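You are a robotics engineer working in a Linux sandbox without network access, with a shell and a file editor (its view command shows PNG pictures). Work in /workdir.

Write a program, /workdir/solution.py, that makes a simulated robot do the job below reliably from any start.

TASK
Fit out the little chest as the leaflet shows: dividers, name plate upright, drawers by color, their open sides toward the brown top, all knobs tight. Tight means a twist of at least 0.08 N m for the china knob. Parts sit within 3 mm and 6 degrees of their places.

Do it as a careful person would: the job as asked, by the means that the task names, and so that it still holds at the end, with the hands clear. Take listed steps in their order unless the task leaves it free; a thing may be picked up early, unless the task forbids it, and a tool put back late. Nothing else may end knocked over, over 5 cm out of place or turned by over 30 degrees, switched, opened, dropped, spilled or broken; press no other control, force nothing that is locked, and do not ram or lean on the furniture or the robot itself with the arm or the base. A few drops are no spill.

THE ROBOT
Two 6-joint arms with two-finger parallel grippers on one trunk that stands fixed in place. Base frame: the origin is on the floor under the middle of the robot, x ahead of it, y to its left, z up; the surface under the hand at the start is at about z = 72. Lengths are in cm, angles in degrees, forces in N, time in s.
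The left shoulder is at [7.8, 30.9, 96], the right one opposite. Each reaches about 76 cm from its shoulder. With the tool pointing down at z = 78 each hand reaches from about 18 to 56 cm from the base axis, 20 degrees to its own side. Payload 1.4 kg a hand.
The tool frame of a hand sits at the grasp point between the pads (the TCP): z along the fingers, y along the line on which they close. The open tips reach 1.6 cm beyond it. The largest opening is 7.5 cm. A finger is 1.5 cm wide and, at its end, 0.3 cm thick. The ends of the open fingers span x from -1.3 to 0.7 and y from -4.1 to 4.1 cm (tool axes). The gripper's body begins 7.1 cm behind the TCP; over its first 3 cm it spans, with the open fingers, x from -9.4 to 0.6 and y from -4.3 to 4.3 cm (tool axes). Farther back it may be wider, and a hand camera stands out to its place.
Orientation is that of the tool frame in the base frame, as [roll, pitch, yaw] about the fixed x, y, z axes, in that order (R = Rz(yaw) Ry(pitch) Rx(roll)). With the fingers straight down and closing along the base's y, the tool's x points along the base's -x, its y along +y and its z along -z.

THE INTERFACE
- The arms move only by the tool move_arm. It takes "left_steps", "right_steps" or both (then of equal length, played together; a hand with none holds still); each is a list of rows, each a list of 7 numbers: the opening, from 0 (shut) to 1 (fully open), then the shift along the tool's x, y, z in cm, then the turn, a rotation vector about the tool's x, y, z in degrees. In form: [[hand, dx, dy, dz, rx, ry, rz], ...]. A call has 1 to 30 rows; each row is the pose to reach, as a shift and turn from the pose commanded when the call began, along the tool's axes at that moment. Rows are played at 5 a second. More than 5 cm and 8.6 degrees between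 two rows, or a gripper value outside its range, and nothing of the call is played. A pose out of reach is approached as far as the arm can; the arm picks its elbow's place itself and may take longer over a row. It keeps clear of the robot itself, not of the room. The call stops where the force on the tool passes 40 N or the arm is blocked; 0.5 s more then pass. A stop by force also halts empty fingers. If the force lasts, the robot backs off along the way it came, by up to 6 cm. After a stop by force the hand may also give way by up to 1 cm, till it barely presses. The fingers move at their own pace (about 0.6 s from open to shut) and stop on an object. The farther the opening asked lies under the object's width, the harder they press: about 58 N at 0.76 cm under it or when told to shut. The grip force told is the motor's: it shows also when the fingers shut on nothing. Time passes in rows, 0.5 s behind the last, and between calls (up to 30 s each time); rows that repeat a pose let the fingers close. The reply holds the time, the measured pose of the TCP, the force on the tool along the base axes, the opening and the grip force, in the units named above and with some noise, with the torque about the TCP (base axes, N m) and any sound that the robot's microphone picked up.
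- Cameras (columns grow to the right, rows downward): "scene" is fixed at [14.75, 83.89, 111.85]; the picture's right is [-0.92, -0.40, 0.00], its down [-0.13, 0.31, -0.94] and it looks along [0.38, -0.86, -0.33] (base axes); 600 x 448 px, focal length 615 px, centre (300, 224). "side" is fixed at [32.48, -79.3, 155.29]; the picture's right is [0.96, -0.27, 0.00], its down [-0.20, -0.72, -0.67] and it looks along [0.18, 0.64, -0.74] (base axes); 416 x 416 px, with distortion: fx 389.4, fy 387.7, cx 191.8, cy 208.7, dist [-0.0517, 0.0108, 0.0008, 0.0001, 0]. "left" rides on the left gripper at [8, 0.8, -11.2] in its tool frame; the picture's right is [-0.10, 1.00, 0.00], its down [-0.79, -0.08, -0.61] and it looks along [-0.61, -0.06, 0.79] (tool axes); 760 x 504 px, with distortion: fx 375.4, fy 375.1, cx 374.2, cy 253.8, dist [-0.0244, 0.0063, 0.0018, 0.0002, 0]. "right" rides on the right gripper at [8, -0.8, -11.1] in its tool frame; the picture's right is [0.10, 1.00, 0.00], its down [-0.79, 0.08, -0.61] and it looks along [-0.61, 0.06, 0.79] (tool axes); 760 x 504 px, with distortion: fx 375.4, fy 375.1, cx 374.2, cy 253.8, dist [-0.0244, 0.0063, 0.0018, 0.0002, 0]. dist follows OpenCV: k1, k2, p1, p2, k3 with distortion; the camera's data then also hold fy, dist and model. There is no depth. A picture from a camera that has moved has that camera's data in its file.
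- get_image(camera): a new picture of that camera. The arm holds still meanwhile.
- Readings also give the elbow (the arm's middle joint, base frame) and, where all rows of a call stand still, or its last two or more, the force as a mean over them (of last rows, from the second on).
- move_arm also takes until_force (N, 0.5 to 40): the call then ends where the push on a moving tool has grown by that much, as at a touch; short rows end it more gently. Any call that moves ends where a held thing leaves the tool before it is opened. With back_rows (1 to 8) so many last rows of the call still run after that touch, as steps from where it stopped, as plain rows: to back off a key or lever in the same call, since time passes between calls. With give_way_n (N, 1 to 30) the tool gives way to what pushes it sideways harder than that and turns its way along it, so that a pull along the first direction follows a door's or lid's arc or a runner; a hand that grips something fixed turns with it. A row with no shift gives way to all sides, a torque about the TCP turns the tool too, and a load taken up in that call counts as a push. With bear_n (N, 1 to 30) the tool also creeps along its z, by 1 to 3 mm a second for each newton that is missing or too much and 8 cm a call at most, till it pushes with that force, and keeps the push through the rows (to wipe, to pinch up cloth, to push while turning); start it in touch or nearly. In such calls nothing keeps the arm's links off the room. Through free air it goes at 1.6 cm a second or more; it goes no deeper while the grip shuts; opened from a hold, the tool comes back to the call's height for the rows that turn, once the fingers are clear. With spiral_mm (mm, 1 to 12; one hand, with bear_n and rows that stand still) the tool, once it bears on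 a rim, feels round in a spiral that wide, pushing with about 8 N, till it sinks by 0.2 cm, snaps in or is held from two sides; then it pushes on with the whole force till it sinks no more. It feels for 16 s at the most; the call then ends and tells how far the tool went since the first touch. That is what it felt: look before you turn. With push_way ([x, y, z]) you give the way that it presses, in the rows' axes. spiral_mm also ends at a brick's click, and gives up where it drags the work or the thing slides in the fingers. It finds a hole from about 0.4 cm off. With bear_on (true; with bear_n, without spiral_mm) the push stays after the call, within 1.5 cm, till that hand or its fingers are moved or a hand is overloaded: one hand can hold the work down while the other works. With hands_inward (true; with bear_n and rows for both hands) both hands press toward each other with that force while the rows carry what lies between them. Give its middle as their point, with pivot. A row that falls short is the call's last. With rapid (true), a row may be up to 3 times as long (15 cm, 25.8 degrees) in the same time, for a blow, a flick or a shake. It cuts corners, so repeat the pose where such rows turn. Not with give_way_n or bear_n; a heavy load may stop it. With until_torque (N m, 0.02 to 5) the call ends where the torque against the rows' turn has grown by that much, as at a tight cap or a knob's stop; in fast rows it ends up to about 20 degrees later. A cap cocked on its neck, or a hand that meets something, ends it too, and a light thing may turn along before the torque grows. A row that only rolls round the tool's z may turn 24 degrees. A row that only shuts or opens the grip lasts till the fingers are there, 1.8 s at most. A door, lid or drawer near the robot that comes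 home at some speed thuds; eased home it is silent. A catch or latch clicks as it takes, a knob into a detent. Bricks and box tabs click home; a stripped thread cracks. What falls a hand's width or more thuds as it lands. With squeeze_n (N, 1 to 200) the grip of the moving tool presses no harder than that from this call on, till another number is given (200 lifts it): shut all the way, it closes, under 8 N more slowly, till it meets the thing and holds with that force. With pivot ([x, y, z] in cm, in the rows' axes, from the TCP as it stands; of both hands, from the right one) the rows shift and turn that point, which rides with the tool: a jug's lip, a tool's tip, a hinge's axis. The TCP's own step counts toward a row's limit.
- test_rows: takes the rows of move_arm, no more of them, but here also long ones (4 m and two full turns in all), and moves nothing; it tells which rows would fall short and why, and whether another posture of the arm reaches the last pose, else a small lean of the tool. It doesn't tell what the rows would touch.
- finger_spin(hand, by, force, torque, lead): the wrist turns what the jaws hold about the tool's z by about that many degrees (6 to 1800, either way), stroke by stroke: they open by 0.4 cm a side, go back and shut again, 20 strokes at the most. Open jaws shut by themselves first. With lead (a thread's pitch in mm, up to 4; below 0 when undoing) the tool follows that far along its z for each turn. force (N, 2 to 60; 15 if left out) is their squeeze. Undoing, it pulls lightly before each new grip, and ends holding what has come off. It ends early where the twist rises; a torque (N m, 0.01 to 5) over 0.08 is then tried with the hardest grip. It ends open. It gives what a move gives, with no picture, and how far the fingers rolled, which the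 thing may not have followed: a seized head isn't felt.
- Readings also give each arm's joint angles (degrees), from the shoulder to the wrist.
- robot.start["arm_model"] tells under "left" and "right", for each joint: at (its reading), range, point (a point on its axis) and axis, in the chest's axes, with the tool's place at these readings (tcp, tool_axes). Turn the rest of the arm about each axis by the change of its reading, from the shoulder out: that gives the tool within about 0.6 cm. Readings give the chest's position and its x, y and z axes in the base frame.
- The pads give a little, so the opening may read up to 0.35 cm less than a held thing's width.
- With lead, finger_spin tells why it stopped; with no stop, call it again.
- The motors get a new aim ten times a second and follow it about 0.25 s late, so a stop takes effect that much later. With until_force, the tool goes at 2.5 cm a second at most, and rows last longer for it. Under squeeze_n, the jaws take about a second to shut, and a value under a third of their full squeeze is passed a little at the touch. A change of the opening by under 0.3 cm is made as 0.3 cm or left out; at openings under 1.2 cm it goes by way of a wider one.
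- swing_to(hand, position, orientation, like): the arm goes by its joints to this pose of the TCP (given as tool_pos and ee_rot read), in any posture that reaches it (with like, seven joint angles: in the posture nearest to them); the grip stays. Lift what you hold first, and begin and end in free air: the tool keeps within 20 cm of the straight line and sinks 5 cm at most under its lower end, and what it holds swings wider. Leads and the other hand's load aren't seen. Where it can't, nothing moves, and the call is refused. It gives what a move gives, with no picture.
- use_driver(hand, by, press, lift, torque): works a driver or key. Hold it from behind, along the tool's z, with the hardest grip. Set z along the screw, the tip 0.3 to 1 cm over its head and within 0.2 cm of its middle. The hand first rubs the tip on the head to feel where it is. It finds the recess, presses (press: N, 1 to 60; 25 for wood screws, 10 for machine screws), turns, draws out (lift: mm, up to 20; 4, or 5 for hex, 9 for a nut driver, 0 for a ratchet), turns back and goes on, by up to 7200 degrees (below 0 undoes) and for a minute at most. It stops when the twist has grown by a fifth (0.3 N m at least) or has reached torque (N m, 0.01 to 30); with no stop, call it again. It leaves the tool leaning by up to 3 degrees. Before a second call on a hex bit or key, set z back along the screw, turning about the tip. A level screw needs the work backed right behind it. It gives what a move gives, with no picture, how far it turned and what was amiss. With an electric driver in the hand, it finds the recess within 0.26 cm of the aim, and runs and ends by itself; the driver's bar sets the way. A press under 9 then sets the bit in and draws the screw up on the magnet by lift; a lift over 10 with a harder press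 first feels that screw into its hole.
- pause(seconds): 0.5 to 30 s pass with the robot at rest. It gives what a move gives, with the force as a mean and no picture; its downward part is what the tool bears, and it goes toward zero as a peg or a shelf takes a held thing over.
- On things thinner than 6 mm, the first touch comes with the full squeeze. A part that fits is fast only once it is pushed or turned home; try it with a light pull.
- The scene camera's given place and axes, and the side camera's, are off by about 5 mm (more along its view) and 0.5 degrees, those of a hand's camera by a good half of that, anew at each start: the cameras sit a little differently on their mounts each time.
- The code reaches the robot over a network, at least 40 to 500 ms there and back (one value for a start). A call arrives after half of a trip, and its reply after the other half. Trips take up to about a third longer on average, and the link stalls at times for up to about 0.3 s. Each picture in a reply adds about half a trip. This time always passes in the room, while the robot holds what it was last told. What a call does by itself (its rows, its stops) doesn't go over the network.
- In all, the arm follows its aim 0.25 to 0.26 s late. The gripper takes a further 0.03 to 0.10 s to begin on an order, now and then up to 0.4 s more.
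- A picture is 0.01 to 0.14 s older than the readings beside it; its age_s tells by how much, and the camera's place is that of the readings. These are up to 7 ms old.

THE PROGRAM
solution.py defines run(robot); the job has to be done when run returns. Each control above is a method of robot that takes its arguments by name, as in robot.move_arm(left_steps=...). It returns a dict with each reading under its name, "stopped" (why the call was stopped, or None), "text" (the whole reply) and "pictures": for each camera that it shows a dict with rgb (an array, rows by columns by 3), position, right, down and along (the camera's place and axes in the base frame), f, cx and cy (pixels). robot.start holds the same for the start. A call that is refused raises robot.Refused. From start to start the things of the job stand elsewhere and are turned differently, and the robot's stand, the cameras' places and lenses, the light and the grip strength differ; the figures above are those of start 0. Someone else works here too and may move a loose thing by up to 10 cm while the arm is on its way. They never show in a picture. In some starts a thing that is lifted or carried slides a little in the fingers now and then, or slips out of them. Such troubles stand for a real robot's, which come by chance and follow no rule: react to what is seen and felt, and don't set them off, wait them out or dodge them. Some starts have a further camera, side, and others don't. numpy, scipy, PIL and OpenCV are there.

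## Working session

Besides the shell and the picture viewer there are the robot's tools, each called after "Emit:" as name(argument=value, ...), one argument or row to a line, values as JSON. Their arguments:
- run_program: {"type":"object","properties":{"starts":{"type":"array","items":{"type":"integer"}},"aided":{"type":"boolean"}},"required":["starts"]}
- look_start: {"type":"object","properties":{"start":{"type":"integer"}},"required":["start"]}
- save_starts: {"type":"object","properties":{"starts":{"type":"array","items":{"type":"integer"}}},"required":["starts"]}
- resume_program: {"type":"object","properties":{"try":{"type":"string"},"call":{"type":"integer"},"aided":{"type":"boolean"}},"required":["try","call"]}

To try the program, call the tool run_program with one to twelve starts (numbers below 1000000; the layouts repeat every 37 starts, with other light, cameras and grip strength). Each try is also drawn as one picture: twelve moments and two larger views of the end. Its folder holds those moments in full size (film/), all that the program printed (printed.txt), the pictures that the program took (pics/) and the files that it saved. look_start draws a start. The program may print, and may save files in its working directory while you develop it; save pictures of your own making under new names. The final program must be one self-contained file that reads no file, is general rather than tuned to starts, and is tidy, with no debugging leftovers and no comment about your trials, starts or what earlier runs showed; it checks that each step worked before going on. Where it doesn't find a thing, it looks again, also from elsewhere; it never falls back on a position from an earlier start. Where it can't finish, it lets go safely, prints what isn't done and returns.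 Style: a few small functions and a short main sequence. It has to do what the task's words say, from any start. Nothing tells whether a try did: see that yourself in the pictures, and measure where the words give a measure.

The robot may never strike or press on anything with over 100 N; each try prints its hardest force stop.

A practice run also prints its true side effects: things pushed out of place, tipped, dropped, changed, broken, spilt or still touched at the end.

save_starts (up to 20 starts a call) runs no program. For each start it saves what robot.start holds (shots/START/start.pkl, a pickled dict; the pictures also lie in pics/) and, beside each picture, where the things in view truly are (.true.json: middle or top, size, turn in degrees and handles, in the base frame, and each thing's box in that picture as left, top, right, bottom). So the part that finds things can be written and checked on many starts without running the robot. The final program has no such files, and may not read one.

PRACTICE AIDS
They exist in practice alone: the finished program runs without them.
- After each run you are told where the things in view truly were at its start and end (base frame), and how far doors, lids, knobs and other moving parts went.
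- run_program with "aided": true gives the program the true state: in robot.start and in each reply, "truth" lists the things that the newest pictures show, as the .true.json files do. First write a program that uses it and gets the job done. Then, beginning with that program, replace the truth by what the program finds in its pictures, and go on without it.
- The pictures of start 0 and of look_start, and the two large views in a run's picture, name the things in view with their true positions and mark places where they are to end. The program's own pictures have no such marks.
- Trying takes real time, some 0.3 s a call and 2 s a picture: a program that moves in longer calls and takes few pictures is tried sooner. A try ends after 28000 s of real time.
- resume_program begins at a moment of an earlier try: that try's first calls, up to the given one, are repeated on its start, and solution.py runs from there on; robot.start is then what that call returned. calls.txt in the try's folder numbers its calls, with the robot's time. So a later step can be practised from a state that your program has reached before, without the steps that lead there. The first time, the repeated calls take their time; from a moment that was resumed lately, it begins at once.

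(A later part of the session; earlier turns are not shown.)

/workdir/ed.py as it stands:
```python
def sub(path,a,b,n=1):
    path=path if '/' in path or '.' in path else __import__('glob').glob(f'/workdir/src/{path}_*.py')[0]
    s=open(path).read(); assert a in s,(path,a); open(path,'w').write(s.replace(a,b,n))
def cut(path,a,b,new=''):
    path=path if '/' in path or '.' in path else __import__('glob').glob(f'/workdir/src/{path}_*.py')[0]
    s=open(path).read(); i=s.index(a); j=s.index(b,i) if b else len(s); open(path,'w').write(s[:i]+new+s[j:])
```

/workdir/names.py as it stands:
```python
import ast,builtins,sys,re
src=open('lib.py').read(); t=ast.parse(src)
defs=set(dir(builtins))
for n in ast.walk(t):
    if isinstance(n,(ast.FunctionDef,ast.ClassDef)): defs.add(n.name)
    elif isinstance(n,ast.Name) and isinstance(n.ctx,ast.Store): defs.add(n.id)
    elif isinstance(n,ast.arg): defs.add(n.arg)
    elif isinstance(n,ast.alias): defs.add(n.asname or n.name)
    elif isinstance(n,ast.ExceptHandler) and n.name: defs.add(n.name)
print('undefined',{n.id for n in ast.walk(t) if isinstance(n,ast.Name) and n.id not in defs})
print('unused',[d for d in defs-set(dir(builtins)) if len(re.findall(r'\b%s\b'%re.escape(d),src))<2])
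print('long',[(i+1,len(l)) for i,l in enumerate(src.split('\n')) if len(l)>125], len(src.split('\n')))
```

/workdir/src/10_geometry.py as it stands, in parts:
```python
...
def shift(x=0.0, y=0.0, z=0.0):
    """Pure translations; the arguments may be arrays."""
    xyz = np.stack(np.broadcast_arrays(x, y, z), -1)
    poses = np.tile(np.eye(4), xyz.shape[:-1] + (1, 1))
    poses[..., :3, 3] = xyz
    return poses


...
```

```bash
cd /workdir && cat src/85_fit.py && wc -l src/*
```

```text
# ---------------------------------------------------------------- fitting

THREAD = 0.7
TIGHT = 0.12
SQUEEZE = 20
KNOB_GAP = 4.6
ROLL_END = 106 * DEG


def spiral(rows, radius, heights):
    """Offsets that wind outward and back to the middle, at heights given for parts of the way."""
    parts = np.linspace(0, 1, rows)
    radii = radius * np.interp(parts, [0, 0.25, 0.8, 1], [0, 0.3, 1, 0])
    angles = 0.75 * np.arange(rows)
    return shift(radii * np.cos(angles), radii * np.sin(angles), np.interp(parts, *zip(*heights)))


def slide_divider(hold):
    """Sets the near end into its groove, then lowers the far end and slides the divider down.
    Once it is in both grooves, it is not pulled out again: if it jams, it would take the chest along."""
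    arm, half = hold.arm, hold.part.kind.shape.bounds[1, 0]
    rows, lag = np.arange(22), np.zeros(2)

    def near_end(x, y, z, raised, yaw=0):
        return shift(x - half, y, RIM - FLOOR + z) @ turn("z", yaw) @ turn("y", -raised / half / 2) @ shift(half)

    for attempt in range(7):
        if attempt % 3 == 0:
            hold.see_from_side()
        hold.hover(near_end(0.2, 0, 1.4, RAISED))
        feeling = 0.28 * np.sin(rows * 2 * np.pi / 9) * (rows < 18)
        depth = np.interp(rows, [0, 3, 7, 16, 21], [0.9, 0.2, -0.3, -0.6, -1.1])
        hold.feel(near_end(np.interp(rows, [8, 21], [0.2, 0.1]), feeling, depth, RAISED))
        _, across, height = place(hold.offset, (-half, 0, 0))
        if height < RIM - FLOOR - 0.4 and abs(across) < 0.14:
            raised = np.interp(rows, [0, 2, 21], [RAISED, 1, -0.45])
            swaying = 0.14 / half * np.sin(rows * 2 * np.pi / 7)
            arm.shake(hold.at(shift(*-lag) @ near_end(-0.2, -hold.drift[1], -1.1, raised, swaying)))
            hold.look(hovering=False)
            lag = np.clip(lag + 0.8 * hold.offset[:2, 3], -0.6, 0.6)
            if hold.sink() < 3.3:
                return any(hold.sink() < 0.7 for _ in range(4))
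        arm.line(shift(z=RIM - FLOOR + 1.5 - place(hold.offset, (-half, 0, 0))[2]) @ arm.tool, step=1)
    raise Trouble("it doesn't enter the grooves")


def lower_into(hold, entry, offsets, enough, twist=0.0):
    """Hovers over the seat and feels the way down by the offsets, till the part has gone in far enough.
    Later tries aim a little to each side, and each turns the part further by the twist."""
    for aside in shift([0, 0, 0.25, -0.25, 0.25, -0.25], [0, 0, 0.25, -0.25, -0.25, 0.25]):
        hold.hover(aside @ shift(z=entry + 1.6))
        hold.feel(aside @ offsets)
        if enough(hold):
            return
        hold.arm.line(shift(z=entry + 1.5 - hold.offset[2, 3]) @ hold.arm.tool, step=1)
        hold.seat = hold.seat @ turn("z", twist)
    raise Trouble("it doesn't go in")


def slide_drawer(hold):
    """The fingers let go above the other drawers, and it slides down the rest of the way."""
    offsets = spiral(22, 0.2, [(0, 5.3), (0.15, 4.6), (0.35, 3.9), (0.8, 3.6), (1, 3.1)])
    lower_into(hold, 4.3, offsets, lambda hold: hold.offset[2, 3] < 3.8)
    hold.arm.shake(hold.at(shift(z=np.linspace(3.0, 1.0, 10))))


def pin_plate(hold):
    offsets = spiral(44, 0.25, [(0, 1.7), (0.07, 1.0), (0.25, 0.2), (0.8, -0.1), (1, -0.6)])
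    twists = turn("z", 1.5 * DEG * np.sin(np.arange(44) * 2 * np.pi / 11) * (np.arange(44) < 38))
    lower_into(hold, 0.75, offsets @ twists, lambda hold: hold.offset[2, 3] < 0.4)


def drawer_under(bench, seat):
    return min((part for part in bench.fitted() if part.kind in DRAWERS), key=lambda part: norm((part.seat - seat)[:2, 3]))


def see_front(hold, view):
    """Fits the front of the drawer under a knob's seat."""
    drawer = drawer_under(hold.bench, hold.seat)
    spread = np.array([0.15, 0.15, 0.05, 0.3 * DEG, 0.3 * DEG, 2 * DEG])
    return fit_shape(FRONT, drawer.pose, view, spread, (4, 3, 2), hold.bench.covers(drawer, hold.bench.chest))


def caught_stud(hold):
    """Tries the knob with a light pull: on its stud, it takes the drawer along."""
    if hold.offset[2, 3] > 1.4:
        return False
    hold.arm.shake(hold.at(shift(z=np.interp(np.arange(11), [0, 6], [1, 2.7]))))
    view = hold.look(hovering=False)
    lift = height_in_chest(hold.bench, drawer_under(hold.bench, hold.seat), view)
    return lift > max(0.8, hold.offset[2, 3] - THREAD - 0.5)


def start_knob(hold):
    """Sets the knob on its stud, with the wrist wound back, and gives it a first turn."""
    hold.seat = hold.seat @ turn("z", yaws_for(hold.arm, hold.at, -ROLL_END))
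    offsets = shift(0.1) @ spiral(44, 0.35, [(0, 2), (0.07, 1.3), (0.25, 0.5), (1, 0.35)])
    lower_into(hold, 1.0, offsets, caught_stud, -20 * DEG)
    hold.bench.hold = None
    with contextlib.suppress(Trouble):
        hold.arm.shake(hold.at(shift(z=np.linspace(2.2, 0, 9))))
        turn_knob(hold.arm, hold.at, SQUEEZE)


def yaws_for(arm, tools_at, rolls):
    """The turns about a knob at which the wrist has these rolls. `tools_at` gives tool poses for offsets from it."""
    yaws = np.arange(-180, 180) * DEG
    all_rolls = arm.solve(tools_at(turn("z", yaws)))[:, 5]
    order = np.argsort(all_rolls)
    return np.interp(rolls, all_rolls[order], np.unwrap(yaws[order]))


def rolled(arm, tools_at, end, height):
    """Joint angles that turn the hand about a knob till the wrist has rolled to an end."""
    return arm.solve(tools_at(standing(0, 0, height, yaws_for(arm, tools_at, np.linspace(arm.aim[5], end, 40)))))


def turn_knob(arm, tools_at, squeeze):
    """One stroke of the wrist. Tells whether the twist has stopped it."""
    path = arm.spaced(rolled(arm, tools_at, ROLL_END, -0.4), 2.0, 7.5)[:30]
    return "torque" in (arm.send(path, until_torque=TIGHT, squeeze_n=squeeze) or "")


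def regrip(bench, arm, tools_at, squeeze):
    """Winds the open hand back above a knob and closes it on the knob. Tells whether that is there."""
    arm.play(arm.spaced(rolled(arm, tools_at, -ROLL_END, 2.6), 1.2, 18), rapid=True)
    see_chest(bench, arm.look())
    arm.shake(tools_at(standing(0, 0, np.interp(np.arange(12), [0, 6], [2.4, 0.15]), yaws_for(arm, tools_at, -ROLL_END))))
    arm.set_gap(0, rows=2, squeeze_n=squeeze)
    return 1.9 < arm.gap < 2.6


def tighten_knob(bench, knob):
    """Turns a knob stroke by stroke, till the twist has stopped a stroke and then stops a fresh grip at once."""
    def tools_at(offsets):
        return knob.pose @ offsets @ KNOBS.grips[0].pose

    costs = np.minimum(fitting_costs(bench, knob, knob.pose[None])[0].min((1, 2)), 12)
    arm = bench.arms[np.argmin(costs + [norm(arm.tool[:3, 3] - knob.middle) / 2 for arm in bench.arms])]
    arm.opening = KNOB_GAP / FULL_GAP
    if norm(arm.tool[:2, 3] - knob.middle[:2]) > 3:
        travel(bench, arm, tools_at(standing(0, 0, 4, yaws_for(arm, tools_at, -ROLL_END))))
    stopped, misses = False, 0
    for stroke in range(20):
        squeeze = SQUEEZE + 2 * max(stroke - 13, 0)
        misses = 0 if regrip(bench, arm, tools_at, squeeze) else misses + 1
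        stopped_before, stopped = stopped, not misses and turn_knob(arm, tools_at, squeeze)
        arm.set_gap(KNOB_GAP, rows=2)
        if stopped_before and stopped and arm.aim[5] < 45 * DEG - ROLL_END:
            return arm.line(shift(z=5) @ arm.tool, step=1.5)
        if misses == 3:
            knob.seat = None
            raise Trouble("it isn't on its stud")
    raise Trouble("it doesn't get tight")


def height_in_chest(bench, part, view):
    """How far above its seat a view shows a fitted part. That is not a number if the part doesn't show."""
    shape = FRONT if part.kind in DRAWERS else part.kind.shape
    spread = np.array([0.12, 0.12, 0.2, 1.5 * DEG, 1.5 * DEG, 2 * DEG])
    fits = [fit_shape(shape, part.pose @ shift(z=z), view, spread, (5, 3, 2), bench.covers(part))
            for z in np.arange(0, 4.6, 0.3)]
    fit = max(fits, key=lambda fit: fit.evidence + 0.05 * fit.count * (fit is fits[0]))
    shows = fit.quality * paint_match(part.kind, fit.pose, [view], bench.covers(part)) > 0.45
    return place(invert(part.pose) @ fit.pose, shape.middle)[2] - shape.middle[2] if shows else np.nan


def press_home(bench, part, height):
    """Presses a part down from a height with the shut fingertips, beside its middle."""
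    top = place(part.pose, (1.5, 0, part.shape.boxes[0, 1, 2] if part.kind in DRAWERS else part.shape.bounds[1, 2]))
    tools = pointing_down(*top, np.arange(0, 360, 15) * DEG, 11 * DEG) @ shift(z=-1.6)
    costs = np.array([reach_costs(arm, tools, 4) for arm in bench.arms])
    which, way = np.unravel_index(costs.argmin(), costs.shape)
    arm, tool = bench.arms[which], tools[way]
    arm.opening = 0.0
    travel(bench, arm, shift(z=5.5) @ tool)
    arm.shake(shift(z=np.linspace(height + 1.5, max(height - 2.8, -1.2), 18)) @ tool)
    arm.line(shift(z=6) @ tool)


def check_home(bench, part):
    """Looks whether a fitted part is home, from elsewhere if it doesn't seem so, and then presses it.
    If that doesn't help, or if it lies on top of the chest, it counts as loose again."""
    above = [arm for arm in bench.arms if norm(arm.tool[:2, 3] - part.middle[:2]) < 9]
    for attempt in range(5):
        view = above.pop().look() if above else view_of(bench, part.middle)
        see_chest(bench, view)
        height = height_in_chest(bench, part, view)
        if height < 0.4 + 0.05 * attempt:
            return
        if attempt % 2 and height < 3.6:
            press_home(bench, part, height)
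    part.seat, part.pose = None, part.pose @ shift(z=np.nan_to_num(height))
    raise Trouble("it isn't home")


    26 src/00_head.py
   143 src/10_geometry.py
   274 src/20_vision.py
   163 src/30_arm.py
   133 src/40_shapes.py
   123 src/45_parts.py
   139 src/50_calibrate.py
    69 src/55_bench.py
   211 src/60_find.py
   206 src/70_plan.py
   177 src/75_look.py
   251 src/80_handle.py
   196 src/85_fit.py
    86 src/90_main.py
  2197 total
```

```bash
cd /workdir && cat src/90_main.py && cat build.py && cat dev_log.py
```

```text
# ---------------------------------------------------------------- the job

@dataclass
class Step:
    """A step of the leaflet: its jobs, which are pairs of a kind and a seat, how a part is put in, and what ends it."""
    jobs: list
    insert: Callable
    finish: Callable = check_home


CELLS = [shift(x * CELL_X, y * CELL_Y / 2) for y in (1, -1) for x in (-1, 0, 1)]
STEPS = [Step([(LONG, shift(z=FLOOR))], slide_divider),
         Step([(SHORT, standing(x * CELL_X / 2, 0, FLOOR, 90 * DEG)) for x in (-1, 1)], slide_divider),
         Step([(NAME_PLATE, shift(0, 6.85, RIM))], pin_plate),
         Step([(kind, shift(z=0.95) @ cell) for kind, cell in zip(DRAWERS, CELLS)], slide_drawer),
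         Step([(KNOBS, shift(z=6.15) @ cell) for cell in CELLS], start_knob, tighten_knob)]


def open_jobs(bench, steps=STEPS):
    done = [part.seat for part in bench.fitted() if part.done] if bench else []
    return [(kind, seat) for step in steps for kind, seat in step.jobs if not any(seat is one for one in done)]


def take_stock(arms):
    for _ in range(3):
        chest, views, agreeing = calibrate(arms)
        if agreeing:
            break
    bench = Bench(arms, chest, find_boards(views))
    for kind in KINDS:
        find_parts(bench, kind, views)
    return bench


def fit_part(bench, kind, seat, insert):
    """Brings a part of the kind to its seat, by way of the table if it must be turned or change hands."""
    part = None
    for _ in range(6):
        part = locate(bench, kind, part)
        move = plan_move(bench, part, bench.chest.pose @ seat)
        hold = pick_up(bench, part, move)
        if move.final:
            try:
                insert(hold)
            except Trouble:
                if not hold.fell_home:
                    raise
            hold.let_go()
            part.seat, part.pose = seat, bench.chest.pose @ seat
            return part
        set_down(hold, move.goal)
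    raise Trouble("it doesn't come to lie so that it can be fitted")


def do_step(bench, step):
    """Tries the step's jobs in turn till all are done."""
    for _ in range(6):
        bring_chest(bench, open_jobs(bench))
        for kind, seat in open_jobs(bench, [step]):
            try:
                seated = [part for part in bench.fitted() if part.seat is seat]
                part = seated[0] if seated else fit_part(bench, kind, seat, step.insert)
                step.finish(bench, part)
                part.done = True
            except (Trouble, ValueError) as trouble:
                print(f"{kind.name}: {trouble}")
                bench.strayed.add(kind)
                recover(bench)
        if not open_jobs(bench, [step]):
            return
    raise Trouble("a step can't be finished")


def run(robot):
    arms, bench = [Arm(robot, "right"), Arm(robot, "left")], None
    try:
        bench = take_stock(arms)
        for step in STEPS:
            do_step(bench, step)
    except (Trouble, ValueError) as trouble:
        print("Stopped:", trouble)
    for arm in arms:
        with contextlib.suppress(Trouble):
            park(arm)
    missing = [kind.name for kind, _ in open_jobs(bench)]
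    print("Not done: " + ", ".join(missing) if missing else "The chest is fitted out.")
import glob,sys,os
def lib(): return ''.join(open(f).read() for f in sorted(glob.glob('/workdir/src/*.py')))
src=lib()
open('/workdir/lib.py','w').write(src)
extra=''.join(open(f).read()+'\n' for f in sys.argv[1:])
if extra or 'def run(' in src: open('/workdir/solution.py','w').write(src.rstrip()+'\n'+('\n\n'+extra if extra else ''))
# development wrapper: logging only
import pickle,time,traceback
np.set_printoptions(precision=2,suppress=True,linewidth=220)
DEV={'n':0,'t':0,'truth':None,'bench':None,'cps':[]}
LOG=[]
import builtins
LOGF=open('log.txt','w')
def say(*a): builtins.print('%d/%ds'%(DEV['n'],DEV['t']),*a,flush=True,file=LOGF)
def print(*a): say('!!',*a); builtins.print('%ds'%DEV['t'],' '.join(map(str,a))[:70])
def tw(p): t=to_twist(p); return np.r_[t[:3],t[3:]/DEG]
class Rec:
    def __init__(s,robot): s.r=robot; s.start=robot.start; s.Refused=robot.Refused; s.last=robot.start
    def __getattr__(s,n):
        def f(**k):
            try: s.last=getattr(s.r,n)(**k)
            except s.Refused as e: say('REFUSED',n,e); raise
            DEV['n']+=1; DEV['t']=s.last.get('time',DEV['t']) or DEV['t']
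            if s.last.get('stopped'): say('  stop:',s.last['stopped'][:110])
            for l in s.last.get('text','').split('\n'):
                if 'sound' in l or 'heard' in l: say('  ',l[:100])
            return s.last
        return f
_look=Arm.look
def look(a,masked=True):
    v=_look(a,masked); p=a.robot.last['pictures'][a.name]; v.n=len(LOG); DEV['truth']=a.robot.last.get('truth')
    b=DEV['bench']
    LOG.append(dict(call=DEV['n'],h=a.name,joints=a.joints,aim=a.aim,gap=a.gap,pic=dict(p,rgb=cv2.imencode('.jpg',p['rgb'],[1,95,cv2.IMWRITE_JPEG_SAMPLING_FACTOR,cv2.IMWRITE_JPEG_SAMPLING_FACTOR_444])[1]),masked=masked,truth=DEV['truth'],fits=[],parts=snapshot(b) if b else None)); return v
Arm.look=look
def snapshot(b): return [(p.kind.name,p.pose,p.seat,p.kind.shape.bounds[1,0]) for p in b.parts]
def note(v,shape,pose): LOG[v.n]['fits'].append(([k for k in 'CHEST LONG_DIVIDER SHORT_DIVIDER PLATE DRAWER FRONT KNOB'.split() if globals()[k] is shape][0],pose))
def tru(part):
    T=[t for t in DEV['truth'] or [] if part.kind.name.split()[0] in t['name']]
    if not T: return ''
    t=min(T,key=lambda t:norm(np.array(t['centre'])-part.middle)); return 'T%s y%d t%d'%(t['centre'],t['yaw'],t['tilt'])
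def wrap(owner,name,after=None,before=None):
    d=globals() if owner is None else None
    f=d[name] if d else getattr(owner,name)
    def g(*a,**k):
        s=before(*a,**k) if before else None
        r=f(*a,**k)
        if after: after(r,s,*a,**k)
        return r
    if d: d[name]=g
    else: setattr(owner,name,g)
def pdesc(p): return '%s %s l%d y%d'%(p.kind.name,p.middle.round(1),lean_of(p.pose)/DEG,yaw_of(p.pose)/DEG)
def mdesc(m,kind):
    g=m.grip.pose; return '%s w%.1f slant%d lean%d roll%d room%d -> %s %s l%d'%(m.arm.name,m.grip.width,round(np.arccos(np.clip(-g[2,2],-1,1))/DEG),round(to_twist(invert(m.part@g)@m.tool)[3]/DEG),m.arm.solve(m.tool)[5]/DEG,m.arm.room(m.tool)/DEG,'SEAT' if m.final else 'stand',m.goal[:2,3].round(1),lean_of(m.goal)/DEG)
LAST={}
wrap(None,'recognize',lambda r,s,*a,**k: LAST.__setitem__('rec',r))
wrap(None,'right_way_round',lambda r,s,b,kind,pose,views: (say(' close q%.2f vote %.1f pics'%(LAST['rec'].quality,r[1]),[v.n for v in views]),[note(v,kind.shape,pose) for v in views]))
wrap(None,'calibrate',lambda r,s,*a: r[2] or print('CALIBRATION again'))
wrap(None,'locate',lambda r,s,*a,**k: say('LOCATE',pdesc(r),tru(r)))
wrap(None,'search',None,lambda b,kind,near: (print('SEARCH',kind.name),_rc(b)))
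wrap(None,'plan_move',lambda r,s,b,p,*a: say(' plan',mdesc(r,p.kind)))
wrap(None,'plan_drag',lambda r,s,b,*a: say('DRAG',b.chest.pose[:2,3],round(yaw_of(b.chest.pose)/DEG),r and mdesc(r,FRAME)+' yaw %d'%(yaw_of(r.goal)/DEG)))
wrap(None,'paint_match',lambda r,s,*a: LAST.__setitem__('pm',r))
wrap(None,'sight_again',lambda r,s,b,p,v,rad: (note(v,p.kind.shape,p.pose),say('  sight #%d'%v.n,(p.pose-s)[:3,3],'paint %.2f'%LAST.get('pm',0))),lambda b,p,v,rad: p.pose)
wrap(None,'grasp',lambda r,s,b,p,m: say('  grasped',tw(invert(p.pose@invert(m.part)@m.tool)@m.arm.tool),'gap',m.arm.gap))
wrap(Hold,'fit',lambda r,s,*a: LAST.setdefault('hq',[]).append(round(r.quality,2)))
wrap(Hold,'see_from_side',lambda r,s,h: say('  SIDE #%d'%(len(LOG)-1),LAST.pop('hq'),tw(invert(s)@LAST['slid'])),lambda h: h.grasped)
wrap(Hold,'fit_slid',lambda r,s,h,v,*a: (LAST.__setitem__('slid',invert(h.arm.tool)@r.pose),note(v,h.part.kind.shape,r.pose)))
wrap(Hold,'sink',lambda r,s,h,*a: say('   sink',tw(h.offset),tru(h.part)))
def _rc(b):
    DEV['troubles']=DEV.get('troubles',0)+1
    if DEV['troubles']>globals().get('MAXT',7) or DEV['t']>4800: raise SystemError('too many troubles')
wrap(None,'recover',None,_rc)
def _sp(r,s,h,v,*a): note(v,h.part.kind.shape,h.part.pose); LAST['inhand']='q%s %s'%(np.array(LAST.pop('hq')),tw(invert(PADS)@h.inner@h.move.grip.pose@PADS).round(1)); 
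wrap(Hold,'see_part',_sp)
wrap(None,'pick_up',lambda r,s,*a: say('  held #%d'%(len(LOG)-1),LAST['inhand'],'gap',r.arm.gap))
wrap(None,'see_chest',lambda r,s,b,v: (note(v,CHEST,b.chest.pose),LAST.__setitem__('cq',r),LAST.__setitem__('mv',tw(invert(s)@b.chest.pose)[[0,1,5]].round(1))),lambda b,v: b.chest.pose)
wrap(Hold,'look',lambda r,s,h,hovering=True: say('   #%d'%r.n,'off',tw(h.offset),'cq%.2f'%LAST['cq'],LAST['mv'],LAST['inhand'] if hovering else '',tru(h.part)))
wrap(None,'see_front',lambda r,s,h,v: (note(v,FRONT,r.pose),say('    front q%.2f'%r.quality,tw(invert(drawer_under(h.bench,h.seat).pose)@r.pose)[:3])))
wrap(None,'height_in_chest',lambda r,s,b,p,v: say('  HEIGHT #%d'%v.n,p.kind.name,r and round(r,2),tru(p)))
def _kn(b,t): return Part(KNOBS,t(np.eye(4))@invert(KNOBS.grips[0].pose))
wrap(None,'regrip',lambda r,s,b,a,t,q: say('    regrip #%d'%(len(LOG)-1),'cq%.2f'%LAST['cq'],LAST['mv'],(invert(_kn(b,t).pose)@a.tool@invert(KNOBS.grips[0].pose))[:3,3],'gap',a.gap,tru(_kn(b,t))))
wrap(None,'turn_knob',lambda r,s,a,*_: say('    stroke to %d tz %.2f F %s'%(a.joints[5]/DEG,a.reply[a.name+'_torque'][2],a.reply[a.name+'_force'])))
wrap(None,'press_home',None,lambda b,p,h: print('PRESS',p.kind.name,round(h,2)))
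wrap(Hold,'let_go',None,lambda h,*a: say('  let go tz %.2f'%h.arm.reply[h.arm.name+'_torque'][2],h.arm.reply[h.arm.name+'_force']))
def checkpoint(b,tag):
    DEV['bench']=b; DEV['cps'].append(dict(call=DEV['n'],tag=tag,parts=snapshot(b),boards=b.boards,arms={a.name:(a.errors,a.mount,a.read_mount,a.white,a.opening) for a in b.arms})); say('CP',len(DEV['cps'])-1,tag)
wrap(None,'fit_part',None,lambda b,kind,*a: checkpoint(b,kind.name))
wrap(None,'take_stock',lambda b,*a: (checkpoint(b,'stock'),say('stock',len(b.parts))))
def restore(robot,cp):
    arms=[]
    for h in ('right','left'):
        a=Arm.__new__(Arm); a.robot=robot; a.name=h; a.side=1 if h=='left' else -1
        a.errors,a.mount,a.read_mount,a.white,a.opening=cp['arms'][h]; a.failed=[]
        a.take_reply(robot.pause(seconds=.5)); a.aim=a.joints; a.reset_aim(); arms.append(a)
    b=Bench(arms,cp['parts'][0][1],cp['boards']); K={k.name:k for k in KINDS}
    for n,pose,seat,half in cp['parts'][1:]:
        if seat is not None: seat=min((s for k,s in open_jobs(None)),key=lambda s:abs(s-seat).sum())
        b.parts.append(Part(K[n] if n in K else Kind('rails',(LONG if half>6 else SHORT).rails),pose,seat,seat is not None))
    return b
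_run=run
def run(robot):
    robot=Rec(robot); t0=time.time()
    try:
        if 'STATE' in globals():
            b=restore(robot,STATE)
            [do_step(b,s) for s in STEPS[:globals().get('UPTO',9)] if open_jobs(b,[s])]; [park(a) for a in b.arms]
        else: _run(robot)
    except Exception as e: traceback.print_exc(file=LOGF); print(repr(e))
    finally:
        b=DEV['bench']
        pickle.dump(dict(log=LOG,cps=DEV['cps'],arms={a.name:(a.errors,a.mount,a.read_mount) for a in b.arms} if b else None,white={a.name:a.white for a in b.arms} if b else None),open('data.pkl','wb'))
        print('END real %ds pics %d open %d'%(time.time()-t0,len(LOG),len(open_jobs(b))))
```

```bash
cd /workdir && python - <<'E'
from ed import *
sub('85','for aside in shift([0, 0, 0.25, -0.25, 0.25, -0.25], [0, 0, 0.25, -0.25, -0.25, 0.25]):','for aside in shift([0, 0, 0.1, -0.1, 0.1, -0.1], [0, 0, 0.1, -0.1, -0.1, 0.1]):')
E
python build.py dev_log.py && python names.py; cp -r src src_bak8
```

```text
undefined set()
unused ['run']
long [] 2198
```

```bash
cd /workdir && cat src/75_look.py src/80_handle.py
```

```text
# ---------------------------------------------------------------- moving about and looking

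TRAVEL = 87.5
CHEST_SPREAD = np.array([0.6, 0.6, 0.12, 0.3 * DEG, 0.3 * DEG, 1.5 * DEG])


def overhead(arm, pose):
    """The pose at the height for travel, drawn in toward the arm's base as far as the reach demands."""
    inward = unit((arm_base(arm.side) - pose)[:3, 3] * [1, 1, 0])
    poses = shift(*np.outer(np.arange(10), inward).T) @ shift(z=max(TRAVEL - pose[2, 3], 0)) @ pose
    return poses[np.minimum(arm.room(poses), 5 * DEG).argmax()]


def rise(arm):
    if arm.tool[2, 3] < TRAVEL - 1.5:
        arm.line(overhead(arm, arm.tool), step=2.5)


def park(arm):
    if norm((arm.tool - rest_pose(arm))[:3, 3]) > 4:
        rise(arm)
        arm.swing(rest_pose(arm))


def travel(bench, arm, pose):
    """Takes the arm to a pose over the top of all things, with the other arm out of the way."""
    for other in bench.arms:
        if other is not arm:
            park(other)
    rise(arm)
    arm.swing(overhead(arm, pose))
    if pose[2, 3] < TRAVEL:
        arm.line(pose, step=2.5)


def view_options(bench, arm, target, points, *but):
    """Tool poses that show the points round a target, their costs, and the ways from the target to the camera."""
    yaws, pitches, tilts = np.arange(-180, 180, 15) * DEG, np.array([-10, 5, 20, 32]) * DEG, np.array([-20, 0, 20]) * DEG
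    poses = np.vstack([viewing_poses(arm, target, distance, yaws, pitches, tilts) for distance in (22, 26, 32)])
    costs = reach_costs(arm, poses, 0) + penalty(poses[:, 2, 3], 83, 84.5)
    poses, costs = poses[np.isfinite(costs)], costs[np.isfinite(costs)]
    eyes = place(poses, arm.mount[:3, 3])
    covers = [*bench.covers(*but), (UPRIGHT, ROBOT_BODY[None])]
    hidden = 1 - np.mean([uncovered(eyes, point, covers) for point in points], 0)
    costs += crowding_costs(bench, poses, 0) + 8 * hidden + (norm(eyes - target) - 22) / 4
    return poses, costs + bench.chance.uniform(0, 1, len(costs)), unit(eyes - target)


def look_closely(bench, part, earlier):
    """Two views of a part from nearby, of which one faces a broad side. They differ from each other and the earlier."""
    points = carry(part.pose, (part.shape.corners + part.shape.middle) / 2)
    choices = []
    for arm in bench.arms:
        poses, costs, ways = view_options(bench, arm, part.middle, points, part)
        costs += sum(8 * np.maximum(0.4 - norm(ways - unit(view.eye - part.middle)), 0) for view in earlier)
        facing = 12 * np.maximum(0.6 - abs(ways @ part.pose[:3, 2 if part.kind is NAME_PLATE else 1]), 0)
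        alike = 12 * np.maximum(0.65 - norm(ways[:, None] - ways), 0)
        rolls = arm.solve(poses)[:, 5]
        pairs = (costs + facing)[:, None] + costs + alike + 0.5 * abs(rolls[:, None] - rolls)
        if pairs.size:
            away = norm((arm.tool - part.pose)[:2, 3]) / 30
            choices.append((pairs.min() + away, arm, poses[list(np.unravel_index(pairs.argmin(), pairs.shape))]))
    if not choices:
        return []
    _, arm, poses = min(choices, key=lambda choice: choice[0])
    return [view_from(bench, arm, pose) for pose in poses]


def view_from(bench, arm, pose):
    rise(arm)
    arm.opening = 0.0
    travel(bench, arm, pose)
    return arm.look()


def view_of(bench, target):
    """A view of a point from wherever that is easiest."""
    options = [(arm, *view_options(bench, arm, target, [target + [0, 0, 4]])[:2]) for arm in bench.arms]
    arm, poses, costs = min(options, key=lambda one: one[2].min(initial=np.inf) + norm(one[0].tool[:3, 3] - target) / 15)
    if not len(poses):
        raise Trouble("no hand can look there")
    return view_from(bench, arm, poses[costs.argmin()])


def search(bench, kind, near):
    """Looks over the table, the ground near a point first, till a loose part of the kind shows."""
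    targets = np.c_[*grid(np.arange(22, 72, 11), np.arange(-55, 65, 13), [TABLE + 2])]
    targets = targets[bench.beyond(targets) < 7]
    views = []
    for some in np.array_split(targets[np.argsort(norm(targets - near))], len(targets) // 4):
        for target in some[np.argsort(some[:, 1])]:
            with contextlib.suppress(Trouble):
                views.append(view_of(bench, target))
        find_parts(bench, kind, views[-12:])
        if bench.loose(kind):
            return
    raise Trouble("it isn't in sight")


def settled(bench, kind, pose):
    """The pose, made level where the part stands upright, and with its lowest point on the ground if it is near that."""
    off = bench.off_boards(carry(pose, kind.shape.corners))
    even = off.min() > 0.5 or off.max() < -0.5
    if lean_of(pose) < (14 if even or kind.rails or kind is KNOBS else 4) * DEG:
        pose = standing(*place(pose, kind.spot), yaw_of(pose)) @ shift(*-np.array(kind.spot))
    elif kind is KNOBS:
        pose = pose @ turn("z", np.arctan2(pose[2, 1], pose[2, 0]))
    lowest = carry(pose, kind.shape.points)[:, 2].min()
    level = BOARD if (off.max() < 0 if even else lowest > (TABLE + BOARD) / 2) else TABLE
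    return shift(z=level - lowest) @ pose if lowest < level + 2 else pose


def locate(bench, kind, part=None):
    """Makes sure from nearby where a loose part of the kind is and which way round. If it is gone, searches it."""
    near, earlier = bench.chest.middle, []
    for attempt in range(5):
        if not bench.loose(kind):
            search(bench, kind, near)
        if part not in bench.parts:
            part = min(bench.loose(kind), key=lambda one: norm(one.middle - near) + 20 * one.tries)
        part.tries += 1
        views, near = look_closely(bench, part, earlier), part.middle
        earlier += views
        bench.parts.remove(part)
        fit = recognize(bench, kind, place(part.pose, kind.spot), views, kind.rests, [part.pose] if views else [])
        pose, vote = right_way_round(bench, kind, fit.pose, views)
        expected = norm(place(fit.pose, kind.shape.middle) - near) < 1
        if fit.quality > CLEAR - 0.07 * expected - 0.03 * attempt and vote > 1.1 - 0.15 * attempt:
            part.pose = settled(bench, kind, pose)
            bench.parts.append(part)
            return part
        find_parts(bench, kind, views)
    raise Trouble("it can't be made out")


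def see_chest(bench, view):
    """Updates the chest's pose from a view, also if it has been moved. The parts in it, which have some play,
    only guide the fit. As it has many like edges side by side, the fit is tried again from steps aside."""
    whole = filled(CHEST, [(part.seat, part.kind.shape) for part in bench.fitted()])
    covers = bench.covers(bench.chest, *bench.fitted())

    def best_of(poses, fits):
        levels = standing(poses[:, 0, 3], poses[:, 1, 3], TABLE, yaw_of(poses))
        fits += [fit_shape(whole, pose, view, CHEST_SPREAD, (9, 5, 3), covers, axes=pose @ shift(z=RIM)) for pose in levels]
        return max(fits, key=lambda fit: fit.evidence - 4 * fit.strain)

    def climb(fit):
        steps = np.arange(-4.5, 5)
        for _ in range(3):
            first = fit.pose
            for aside in (shift(x=0.27 * steps), shift(y=0.27 * steps), turn("z", steps[::3] * DEG)):
                fit = best_of(fit.pose @ aside, [fit])
            if norm((fit.pose - first)[:3, 3]) < 0.2:
                break
        return fit

    rough = climb(best_of(bench.chest.pose[None], []))
    if rough.quality < 0.6:
        x, y, yaw = grid(np.arange(-9, 10, 3), np.arange(-9, 10, 3), np.arange(-50, 51, 5) * DEG)
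        scans = [scan(whole, pose, view, 2, covers) for pose in bench.chest.pose @ standing(x, y, 0, yaw)]
        scans.sort(key=lambda found: -found[0])
        rough = climb(best_of(np.array([pose for _, pose in scans[:10]]), [rough]))
    fit = fit_shape(hidden_by(whole, CHEST), rough.pose, view, CHEST_SPREAD / [15, 15, 2, 1, 1, 3], (3, 2), covers)
    if fit.quality < 0.45:
        raise Trouble("the chest isn't where it was")
    bench.move_chest(fit.pose)
    return fit.quality


def find_chest(bench):
    """Looks where the chest is, and round about if it doesn't show there."""
    for target in bench.chest.middle + [(0, 0, 0), *circle(0, 0, 0, 7, 6)]:
        with contextlib.suppress(Trouble):
            if see_chest(bench, view_of(bench, target)) > 0.6:
                return


# ---------------------------------------------------------------- taking and setting down

SNUG = np.array([0.2, 0.05, 0.2, 0.8 * DEG, 1.2 * DEG, 0.5 * DEG])


class Hold:
    """A part in a hand. `inner` is its pose in the tool's axes, `seat` its goal in the chest's.
    `drift` tells how the soft arm gives way sideways as it presses the part down."""

    def __init__(self, bench, part, move):
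        self.bench, self.part, self.move, self.arm = bench, part, move, move.arm
        self.seat = invert(bench.chest.pose) @ move.goal
        planned = invert(move.grip.pose) if part.kind.rails else invert(move.tool) @ move.part
        off = to_twist(invert(self.arm.tool) @ part.pose @ invert(planned))
        self.inner = self.grasped = from_twist(off * [1, 0, 1, 0, 1, 0]) @ planned
        self.drift = np.zeros(3)

    @property
    def lost(self):
        return self.arm.gap < max(self.move.grip.width - 1.2, 0.15)

    @property
    def fell_home(self):
        """Whether a drawer has slipped out right over its cell."""
        return self.lost and self.part.kind in DRAWERS and norm(self.offset[:2, 3]) < 1

    def tools(self, poses):
        return poses @ invert(self.inner)

    def at(self, offsets):
        """The tool poses that hold the part at these offsets from its seat."""
        return self.tools(self.bench.chest.pose @ self.seat @ offsets)

    @property
    def offset(self):
        return invert(self.bench.chest.pose @ self.seat) @ self.arm.tool @ self.inner

    def fit(self, view, inners, anchor=None, spread=SNUG):
        tool, shape = self.arm.tool, NEAR_DRAWER if self.part.kind in DRAWERS else self.part.kind.shape
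        fits = [fit_shape(shape, tool @ inner, view, spread, (6, 4, 3, 2), axes=tool @ PADS,
                          anchor=None if anchor is None else tool @ anchor) for inner in inners]
        return max(fits, key=lambda fit: fit.evidence)

    def fit_slid(self, view, reach=0.9):
        """The best fit among all ways in which the part may have slid between the pads, by a reach at most."""
        x, z, pitch = grid(np.arange(-reach, reach + 0.1, 0.3), np.arange(-reach / 3, 0.5 + reach / 2, 0.4),
                           np.arange(-24, 25, 6) * DEG)
        return self.fit(view, PADS @ shift(x, 0, z) @ turn("y", pitch) @ invert(PADS) @ self.grasped)

    def see_part(self, view):
        """Updates the part's pose in the hand. It may have shifted there, or lined up with leaning pads."""
        if self.lost:
            raise Trouble("it has slipped out")
        spread = SNUG * [1, 1, 1, 1, 0.2 if self.part.kind.rails else 1, 1]
        lean = to_twist(invert(self.move.grip.pose) @ invert(self.grasped))[3]
        shifts = shift(*grid([-0.5, -0.25, 0, 0.25, 0.5], [0], [0, 0.4]))
        fit = self.fit(view, [self.inner, *shifts @ self.grasped], self.grasped, spread)
        if abs(lean) > 3 * DEG:
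            lined_up = self.fit(view, PADS @ turn("x", lean * np.array([0.5, 1])) @ invert(PADS) @ self.grasped)
            if lined_up.quality > fit.quality:
                fit, self.grasped = lined_up, invert(self.arm.tool) @ lined_up.pose
        if fit.quality < CLEAR:
            slid = self.fit_slid(view)
            if slid.quality > max(fit.quality + 0.15, 0.8):
                fit, self.grasped = slid, invert(self.arm.tool) @ slid.pose
        if fit.quality > 0.6:
            self.inner = invert(self.arm.tool) @ fit.pose
        self.part.pose = self.arm.tool @ self.inner

    def see_from_side(self):
        """The hand's own camera sees a divider edge-on, so the other hand's tells how it is tilted."""
        other = next(arm for arm in self.bench.arms if arm is not self.arm)
        travel(self.bench, self.arm, pointing_down(36, 4 * self.arm.side, 89, 0, 10 * DEG))
        other.opening = 0.0
        other.swing(pointing_down(35, 15 * other.side, 97, -70 * other.side * DEG, 40 * DEG))
        fit = self.fit_slid(other.look(), 2.4)
        inner = invert(self.arm.tool) @ fit.pose
        change = to_twist(invert(self.grasped) @ inner)
        if fit.quality > DOUBTFUL and (abs(change[4]) > 1.2 * DEG or norm(change[:3]) > 0.6):
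            self.inner = self.grasped = inner

    def look(self, hovering=True):
        """Looks at the chest and, unless that hides it, at the part in the hand."""
        view = self.arm.look()
        self.part.pose = self.arm.tool @ self.inner
        if hovering:
            self.see_part(view)
        see_chest(self.bench, view)
        if self.part.kind is KNOBS and hovering:
            self.seat[:3, 3] = place(invert(self.bench.chest.pose) @ see_front(self, view).pose, (0, 0, 5.2))
        return view

    def hover(self, offset):
        """Brings the part to an offset from its seat, by sight."""
        for attempt in range(4):
            if norm((self.offset - offset)[:2, 3]) > 2:
                travel(self.bench, self.arm, self.at(shift(z=2) @ offset))
            self.arm.line(self.at(offset), wobble=attempt > 0)
            self.look()
            if attempt and norm((self.offset - offset)[:2, 3]) < 1.2:
                return

    def feel(self, offsets):
        """Feels for the seat by way of the offsets, aiming against the drift that earlier tries had."""
        self.arm.shake(self.at(shift(*-self.drift) @ offsets))
        self.look(hovering=False)
        self.drift = np.clip(self.drift + [*0.7 * (self.offset - offsets[-1])[:2, 3], 0.07], -0.4, 0.4)

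    def sink(self):
        """Lowers the part by a step toward its seat. Tells how far above that it then is."""
        height = self.offset[2, 3]
        self.arm.shake(self.at(shift(z=np.linspace(height, max(height - 1.6, -0.2), 9))))
        return self.offset[2, 3]

    def let_go(self, margin=0.6):
        self.part.pose = self.arm.tool @ self.inner
        self.arm.set_gap(self.move.grip.width + 2 * margin, rows=4)
        self.bench.hold = None
        self.arm.line(self.arm.tool @ shift(z=-5), step=1.5)


def sight_again(bench, part, view, radius):
    """Updates the pose of a part that the hand is nearing. In this posture it may seem to stand higher or lower."""
    if part is bench.chest:
        return see_chest(bench, view)
    covers, spread = bench.covers(part), (0.8, 0.15, 4 if part.kind.rails else 1.5, 4)
    z, yaw = grid([0, -0.4, 0.4, -0.8, 0.8, -1.2, 1.2], np.array([0, -2, 2]) * DEG)
    poses = shift(z=z) @ part.pose @ turn("z", yaw)
    fits = [fit_nearby(part.shape, pose, view, radius, spread, covers) for pose in poses]
    fit = fits[np.argmax([fit.evidence - 0.1 * abs(lift) * fit.count for fit, lift in zip(fits, z)])]
    paint_hidden = part.kind in DRAWERS and place(invert(part.pose), view.eye)[2] < 0
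    quality = fit.quality * (1 if paint_hidden else paint_match(part.kind, fit.pose, [view], covers))
    old, new = place(part.pose, part.kind.spot), place(fit.pose, part.kind.spot)
    if quality > (0.33 if norm(new - old) < 0.7 else DOUBTFUL):
        part.pose = standing(*new, yaw_of(fit.pose @ invert(part.pose))) @ shift(*-old) @ part.pose
    elif quality < 0.25 and view.shows(carry(part.pose, part.shape.points), covers).mean() > 0.7:
        raise Trouble("it isn't where it was")


def grasp(bench, part, move):
    """Closes the fingers on a part, with two looks on the way down."""
    arm, grip = move.arm, invert(move.part) @ move.tool
    part.pose = move.part
    rise(arm)
    arm.reset_aim()
    arm.opening = min((move.grip.width + 2 * MARGIN) / FULL_GAP, 1)
    travel(bench, arm, move.tool @ shift(z=-6))
    sight_again(bench, part, arm.look(), 2)
    if norm((part.pose - move.part)[:3, 3]) > 2.5:
        raise Trouble("it has been moved")
    arm.line(part.pose @ grip @ shift(z=-3))
    sight_again(bench, part, arm.look(), 1)
    arm.shake(part.pose @ grip @ shift(z=np.interp(np.arange(16), [0, 9], [-2.7, 0.1])))
    arm.failed.append(move.tool)
    if norm((arm.tool - part.pose @ grip)[:3, 3]) > 1.2:
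        raise Trouble("the fingers met something")
    arm.set_gap(0, rows=5, squeeze_n=200)
    if not -0.45 < arm.gap - move.grip.width < (0.5 if move.final and not part.kind.rails else 1.2) or arm.gap < 0.15:
        raise Trouble("the fingers didn't close on it")
    arm.failed.pop()


def pick_up(bench, part, move):
    grasp(bench, part, move)
    if part.kind.rails and bench.level(part.middle) == BOARD:
        bench.parts.append(Part(Kind("rails", part.kind.rails), part.pose))
    arm, hold = move.arm, Hold(bench, part, move)
    bench.hold = hold
    overhung = 1.5 - outside(ROBOT_BODY, carry(part.pose, part.kind.shape.points)).min()
    if overhung > 0:
        arm.line(shift(overhung + 0.5, 0, 1) @ arm.tool, step=0.7)
    arm.line(shift(z=2.5) @ arm.tool, step=1)
    rise(arm)
    hold.see_part(arm.look())
    return hold


def set_down(hold, stand=None):
    """Sets a part down at the stand or, if the hand can't do that as it holds the part, where that is easiest."""
    bench, arm, part = hold.bench, hold.arm, hold.part
    if part.kind.rails:
        hold.see_from_side()
    if stand is None or reach_costs(arm, hold.tools(stand[None]), 2.5)[0] == np.inf:
        stands = free_stands(bench, part, ())
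        costs = table_costs(bench, arm, hold.tools(stands), hold.move.grip, part) + 3 * lean_of(stands)
        costs += norm(stands[:, :3, 3] - bench.chest.middle) / 30
        if not np.isfinite(costs).any():
            raise Trouble("there is no place for it")
        stand = stands[costs.argmin()]
    travel(bench, arm, hold.tools(shift(z=3) @ stand))
    hold.see_part(arm.look())
    arm.shake(hold.tools(shift(z=np.interp(np.arange(16), [0, 9], [2.7, 0.05])) @ stand))
    hold.let_go(MARGIN)


def recover(bench):
    """After trouble: sets down what a hand still holds, takes the hands up and looks where the chest is."""
    hold, bench.hold = bench.hold, None
    if hold and hold.lost:
        pose = hold.arm.tool @ hold.inner
        hold.part.pose = standing(*pose[:2, 3], bench.level(pose[:3, 3]), yaw_of(pose))
        bench.strayed.add(hold.part.kind)
    for arm in bench.arms:
        with contextlib.suppress(Trouble):
            if hold and hold.arm is arm and not hold.lost:
                arm.reset_aim()
                arm.line(shift(z=3) @ arm.tool)
                set_down(hold)
        with contextlib.suppress(Trouble):
            if arm.tool[2, 3] < TRAVEL - 1.5:
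                arm.set_gap(arm.gap + 1.5)
                arm.line(arm.tool @ shift(z=-3))
                rise(arm)
        arm.reset_aim()
    find_chest(bench)


def drag_chest(bench, move):
    arm = move.arm
    grasp(bench, bench.chest, move)
    way = blend(bench.chest.pose, move.goal, np.linspace(0, 1, 13)[1:])
    arm.play(arm.spaced(arm.solve(way @ move.grip.pose), 1.2))
    arm.shake(np.tile(move.goal @ move.grip.pose, (10, 1, 1)))
    bench.move_chest(arm.tool @ invert(move.grip.pose))
    arm.set_gap(move.grip.width + 2 * MARGIN, rows=4)
    arm.line(arm.tool @ shift(z=-5))
    find_chest(bench)


def bring_chest(bench, jobs):
    """Drags the chest to where both arms can work on it, after moving aside what is in the way."""
    tried = []
    for _ in range(7):
        try:
            move = plan_drag(bench, jobs, tried)
            if move is None:
                return
            way = blend(move.part, move.goal, np.linspace(0, 1, 7))
            blocking = [part for part, blocks in in_the_way(bench, way[None]).items() if blocks[0]]
            for part in blocking:
                tried.append(part)
                part = locate(bench, part.kind, part)
                aside = plan_move(bench, part, move.goal @ dict(jobs)[part.kind], way)
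                set_down(pick_up(bench, part, aside), aside.goal)
            if not blocking:
                drag_chest(bench, move)
        except Trouble as trouble:
            print("Moving the chest:", trouble)
            recover(bench)
```

```bash
cd /workdir && ls runs | grep -E '^0(38|39|40|41|42|43)' | sed 's/.*start//' | awk '{print $1%37}' | sort -n | uniq -c | awk '{printf "%s:%s ", $2,$1}'; df -h /workdir | tail -1; du -sh runs
```

```text
0:1 1:2 2:1 3:4 4:1 5:1 6:1 7:1 8:2 9:2 10:1 11:1 12:1 13:1 14:1 15:1 16:3 17:3 18:2 19:3 20:1 21:2 22:4 23:3 24:1 25:1 26:1 27:1 28:2 29:1 30:3 31:1 32:1 33:1 34:1 35:2 36:1 /dev/vda        252G   13G   69G  16% /
11G	runs
```

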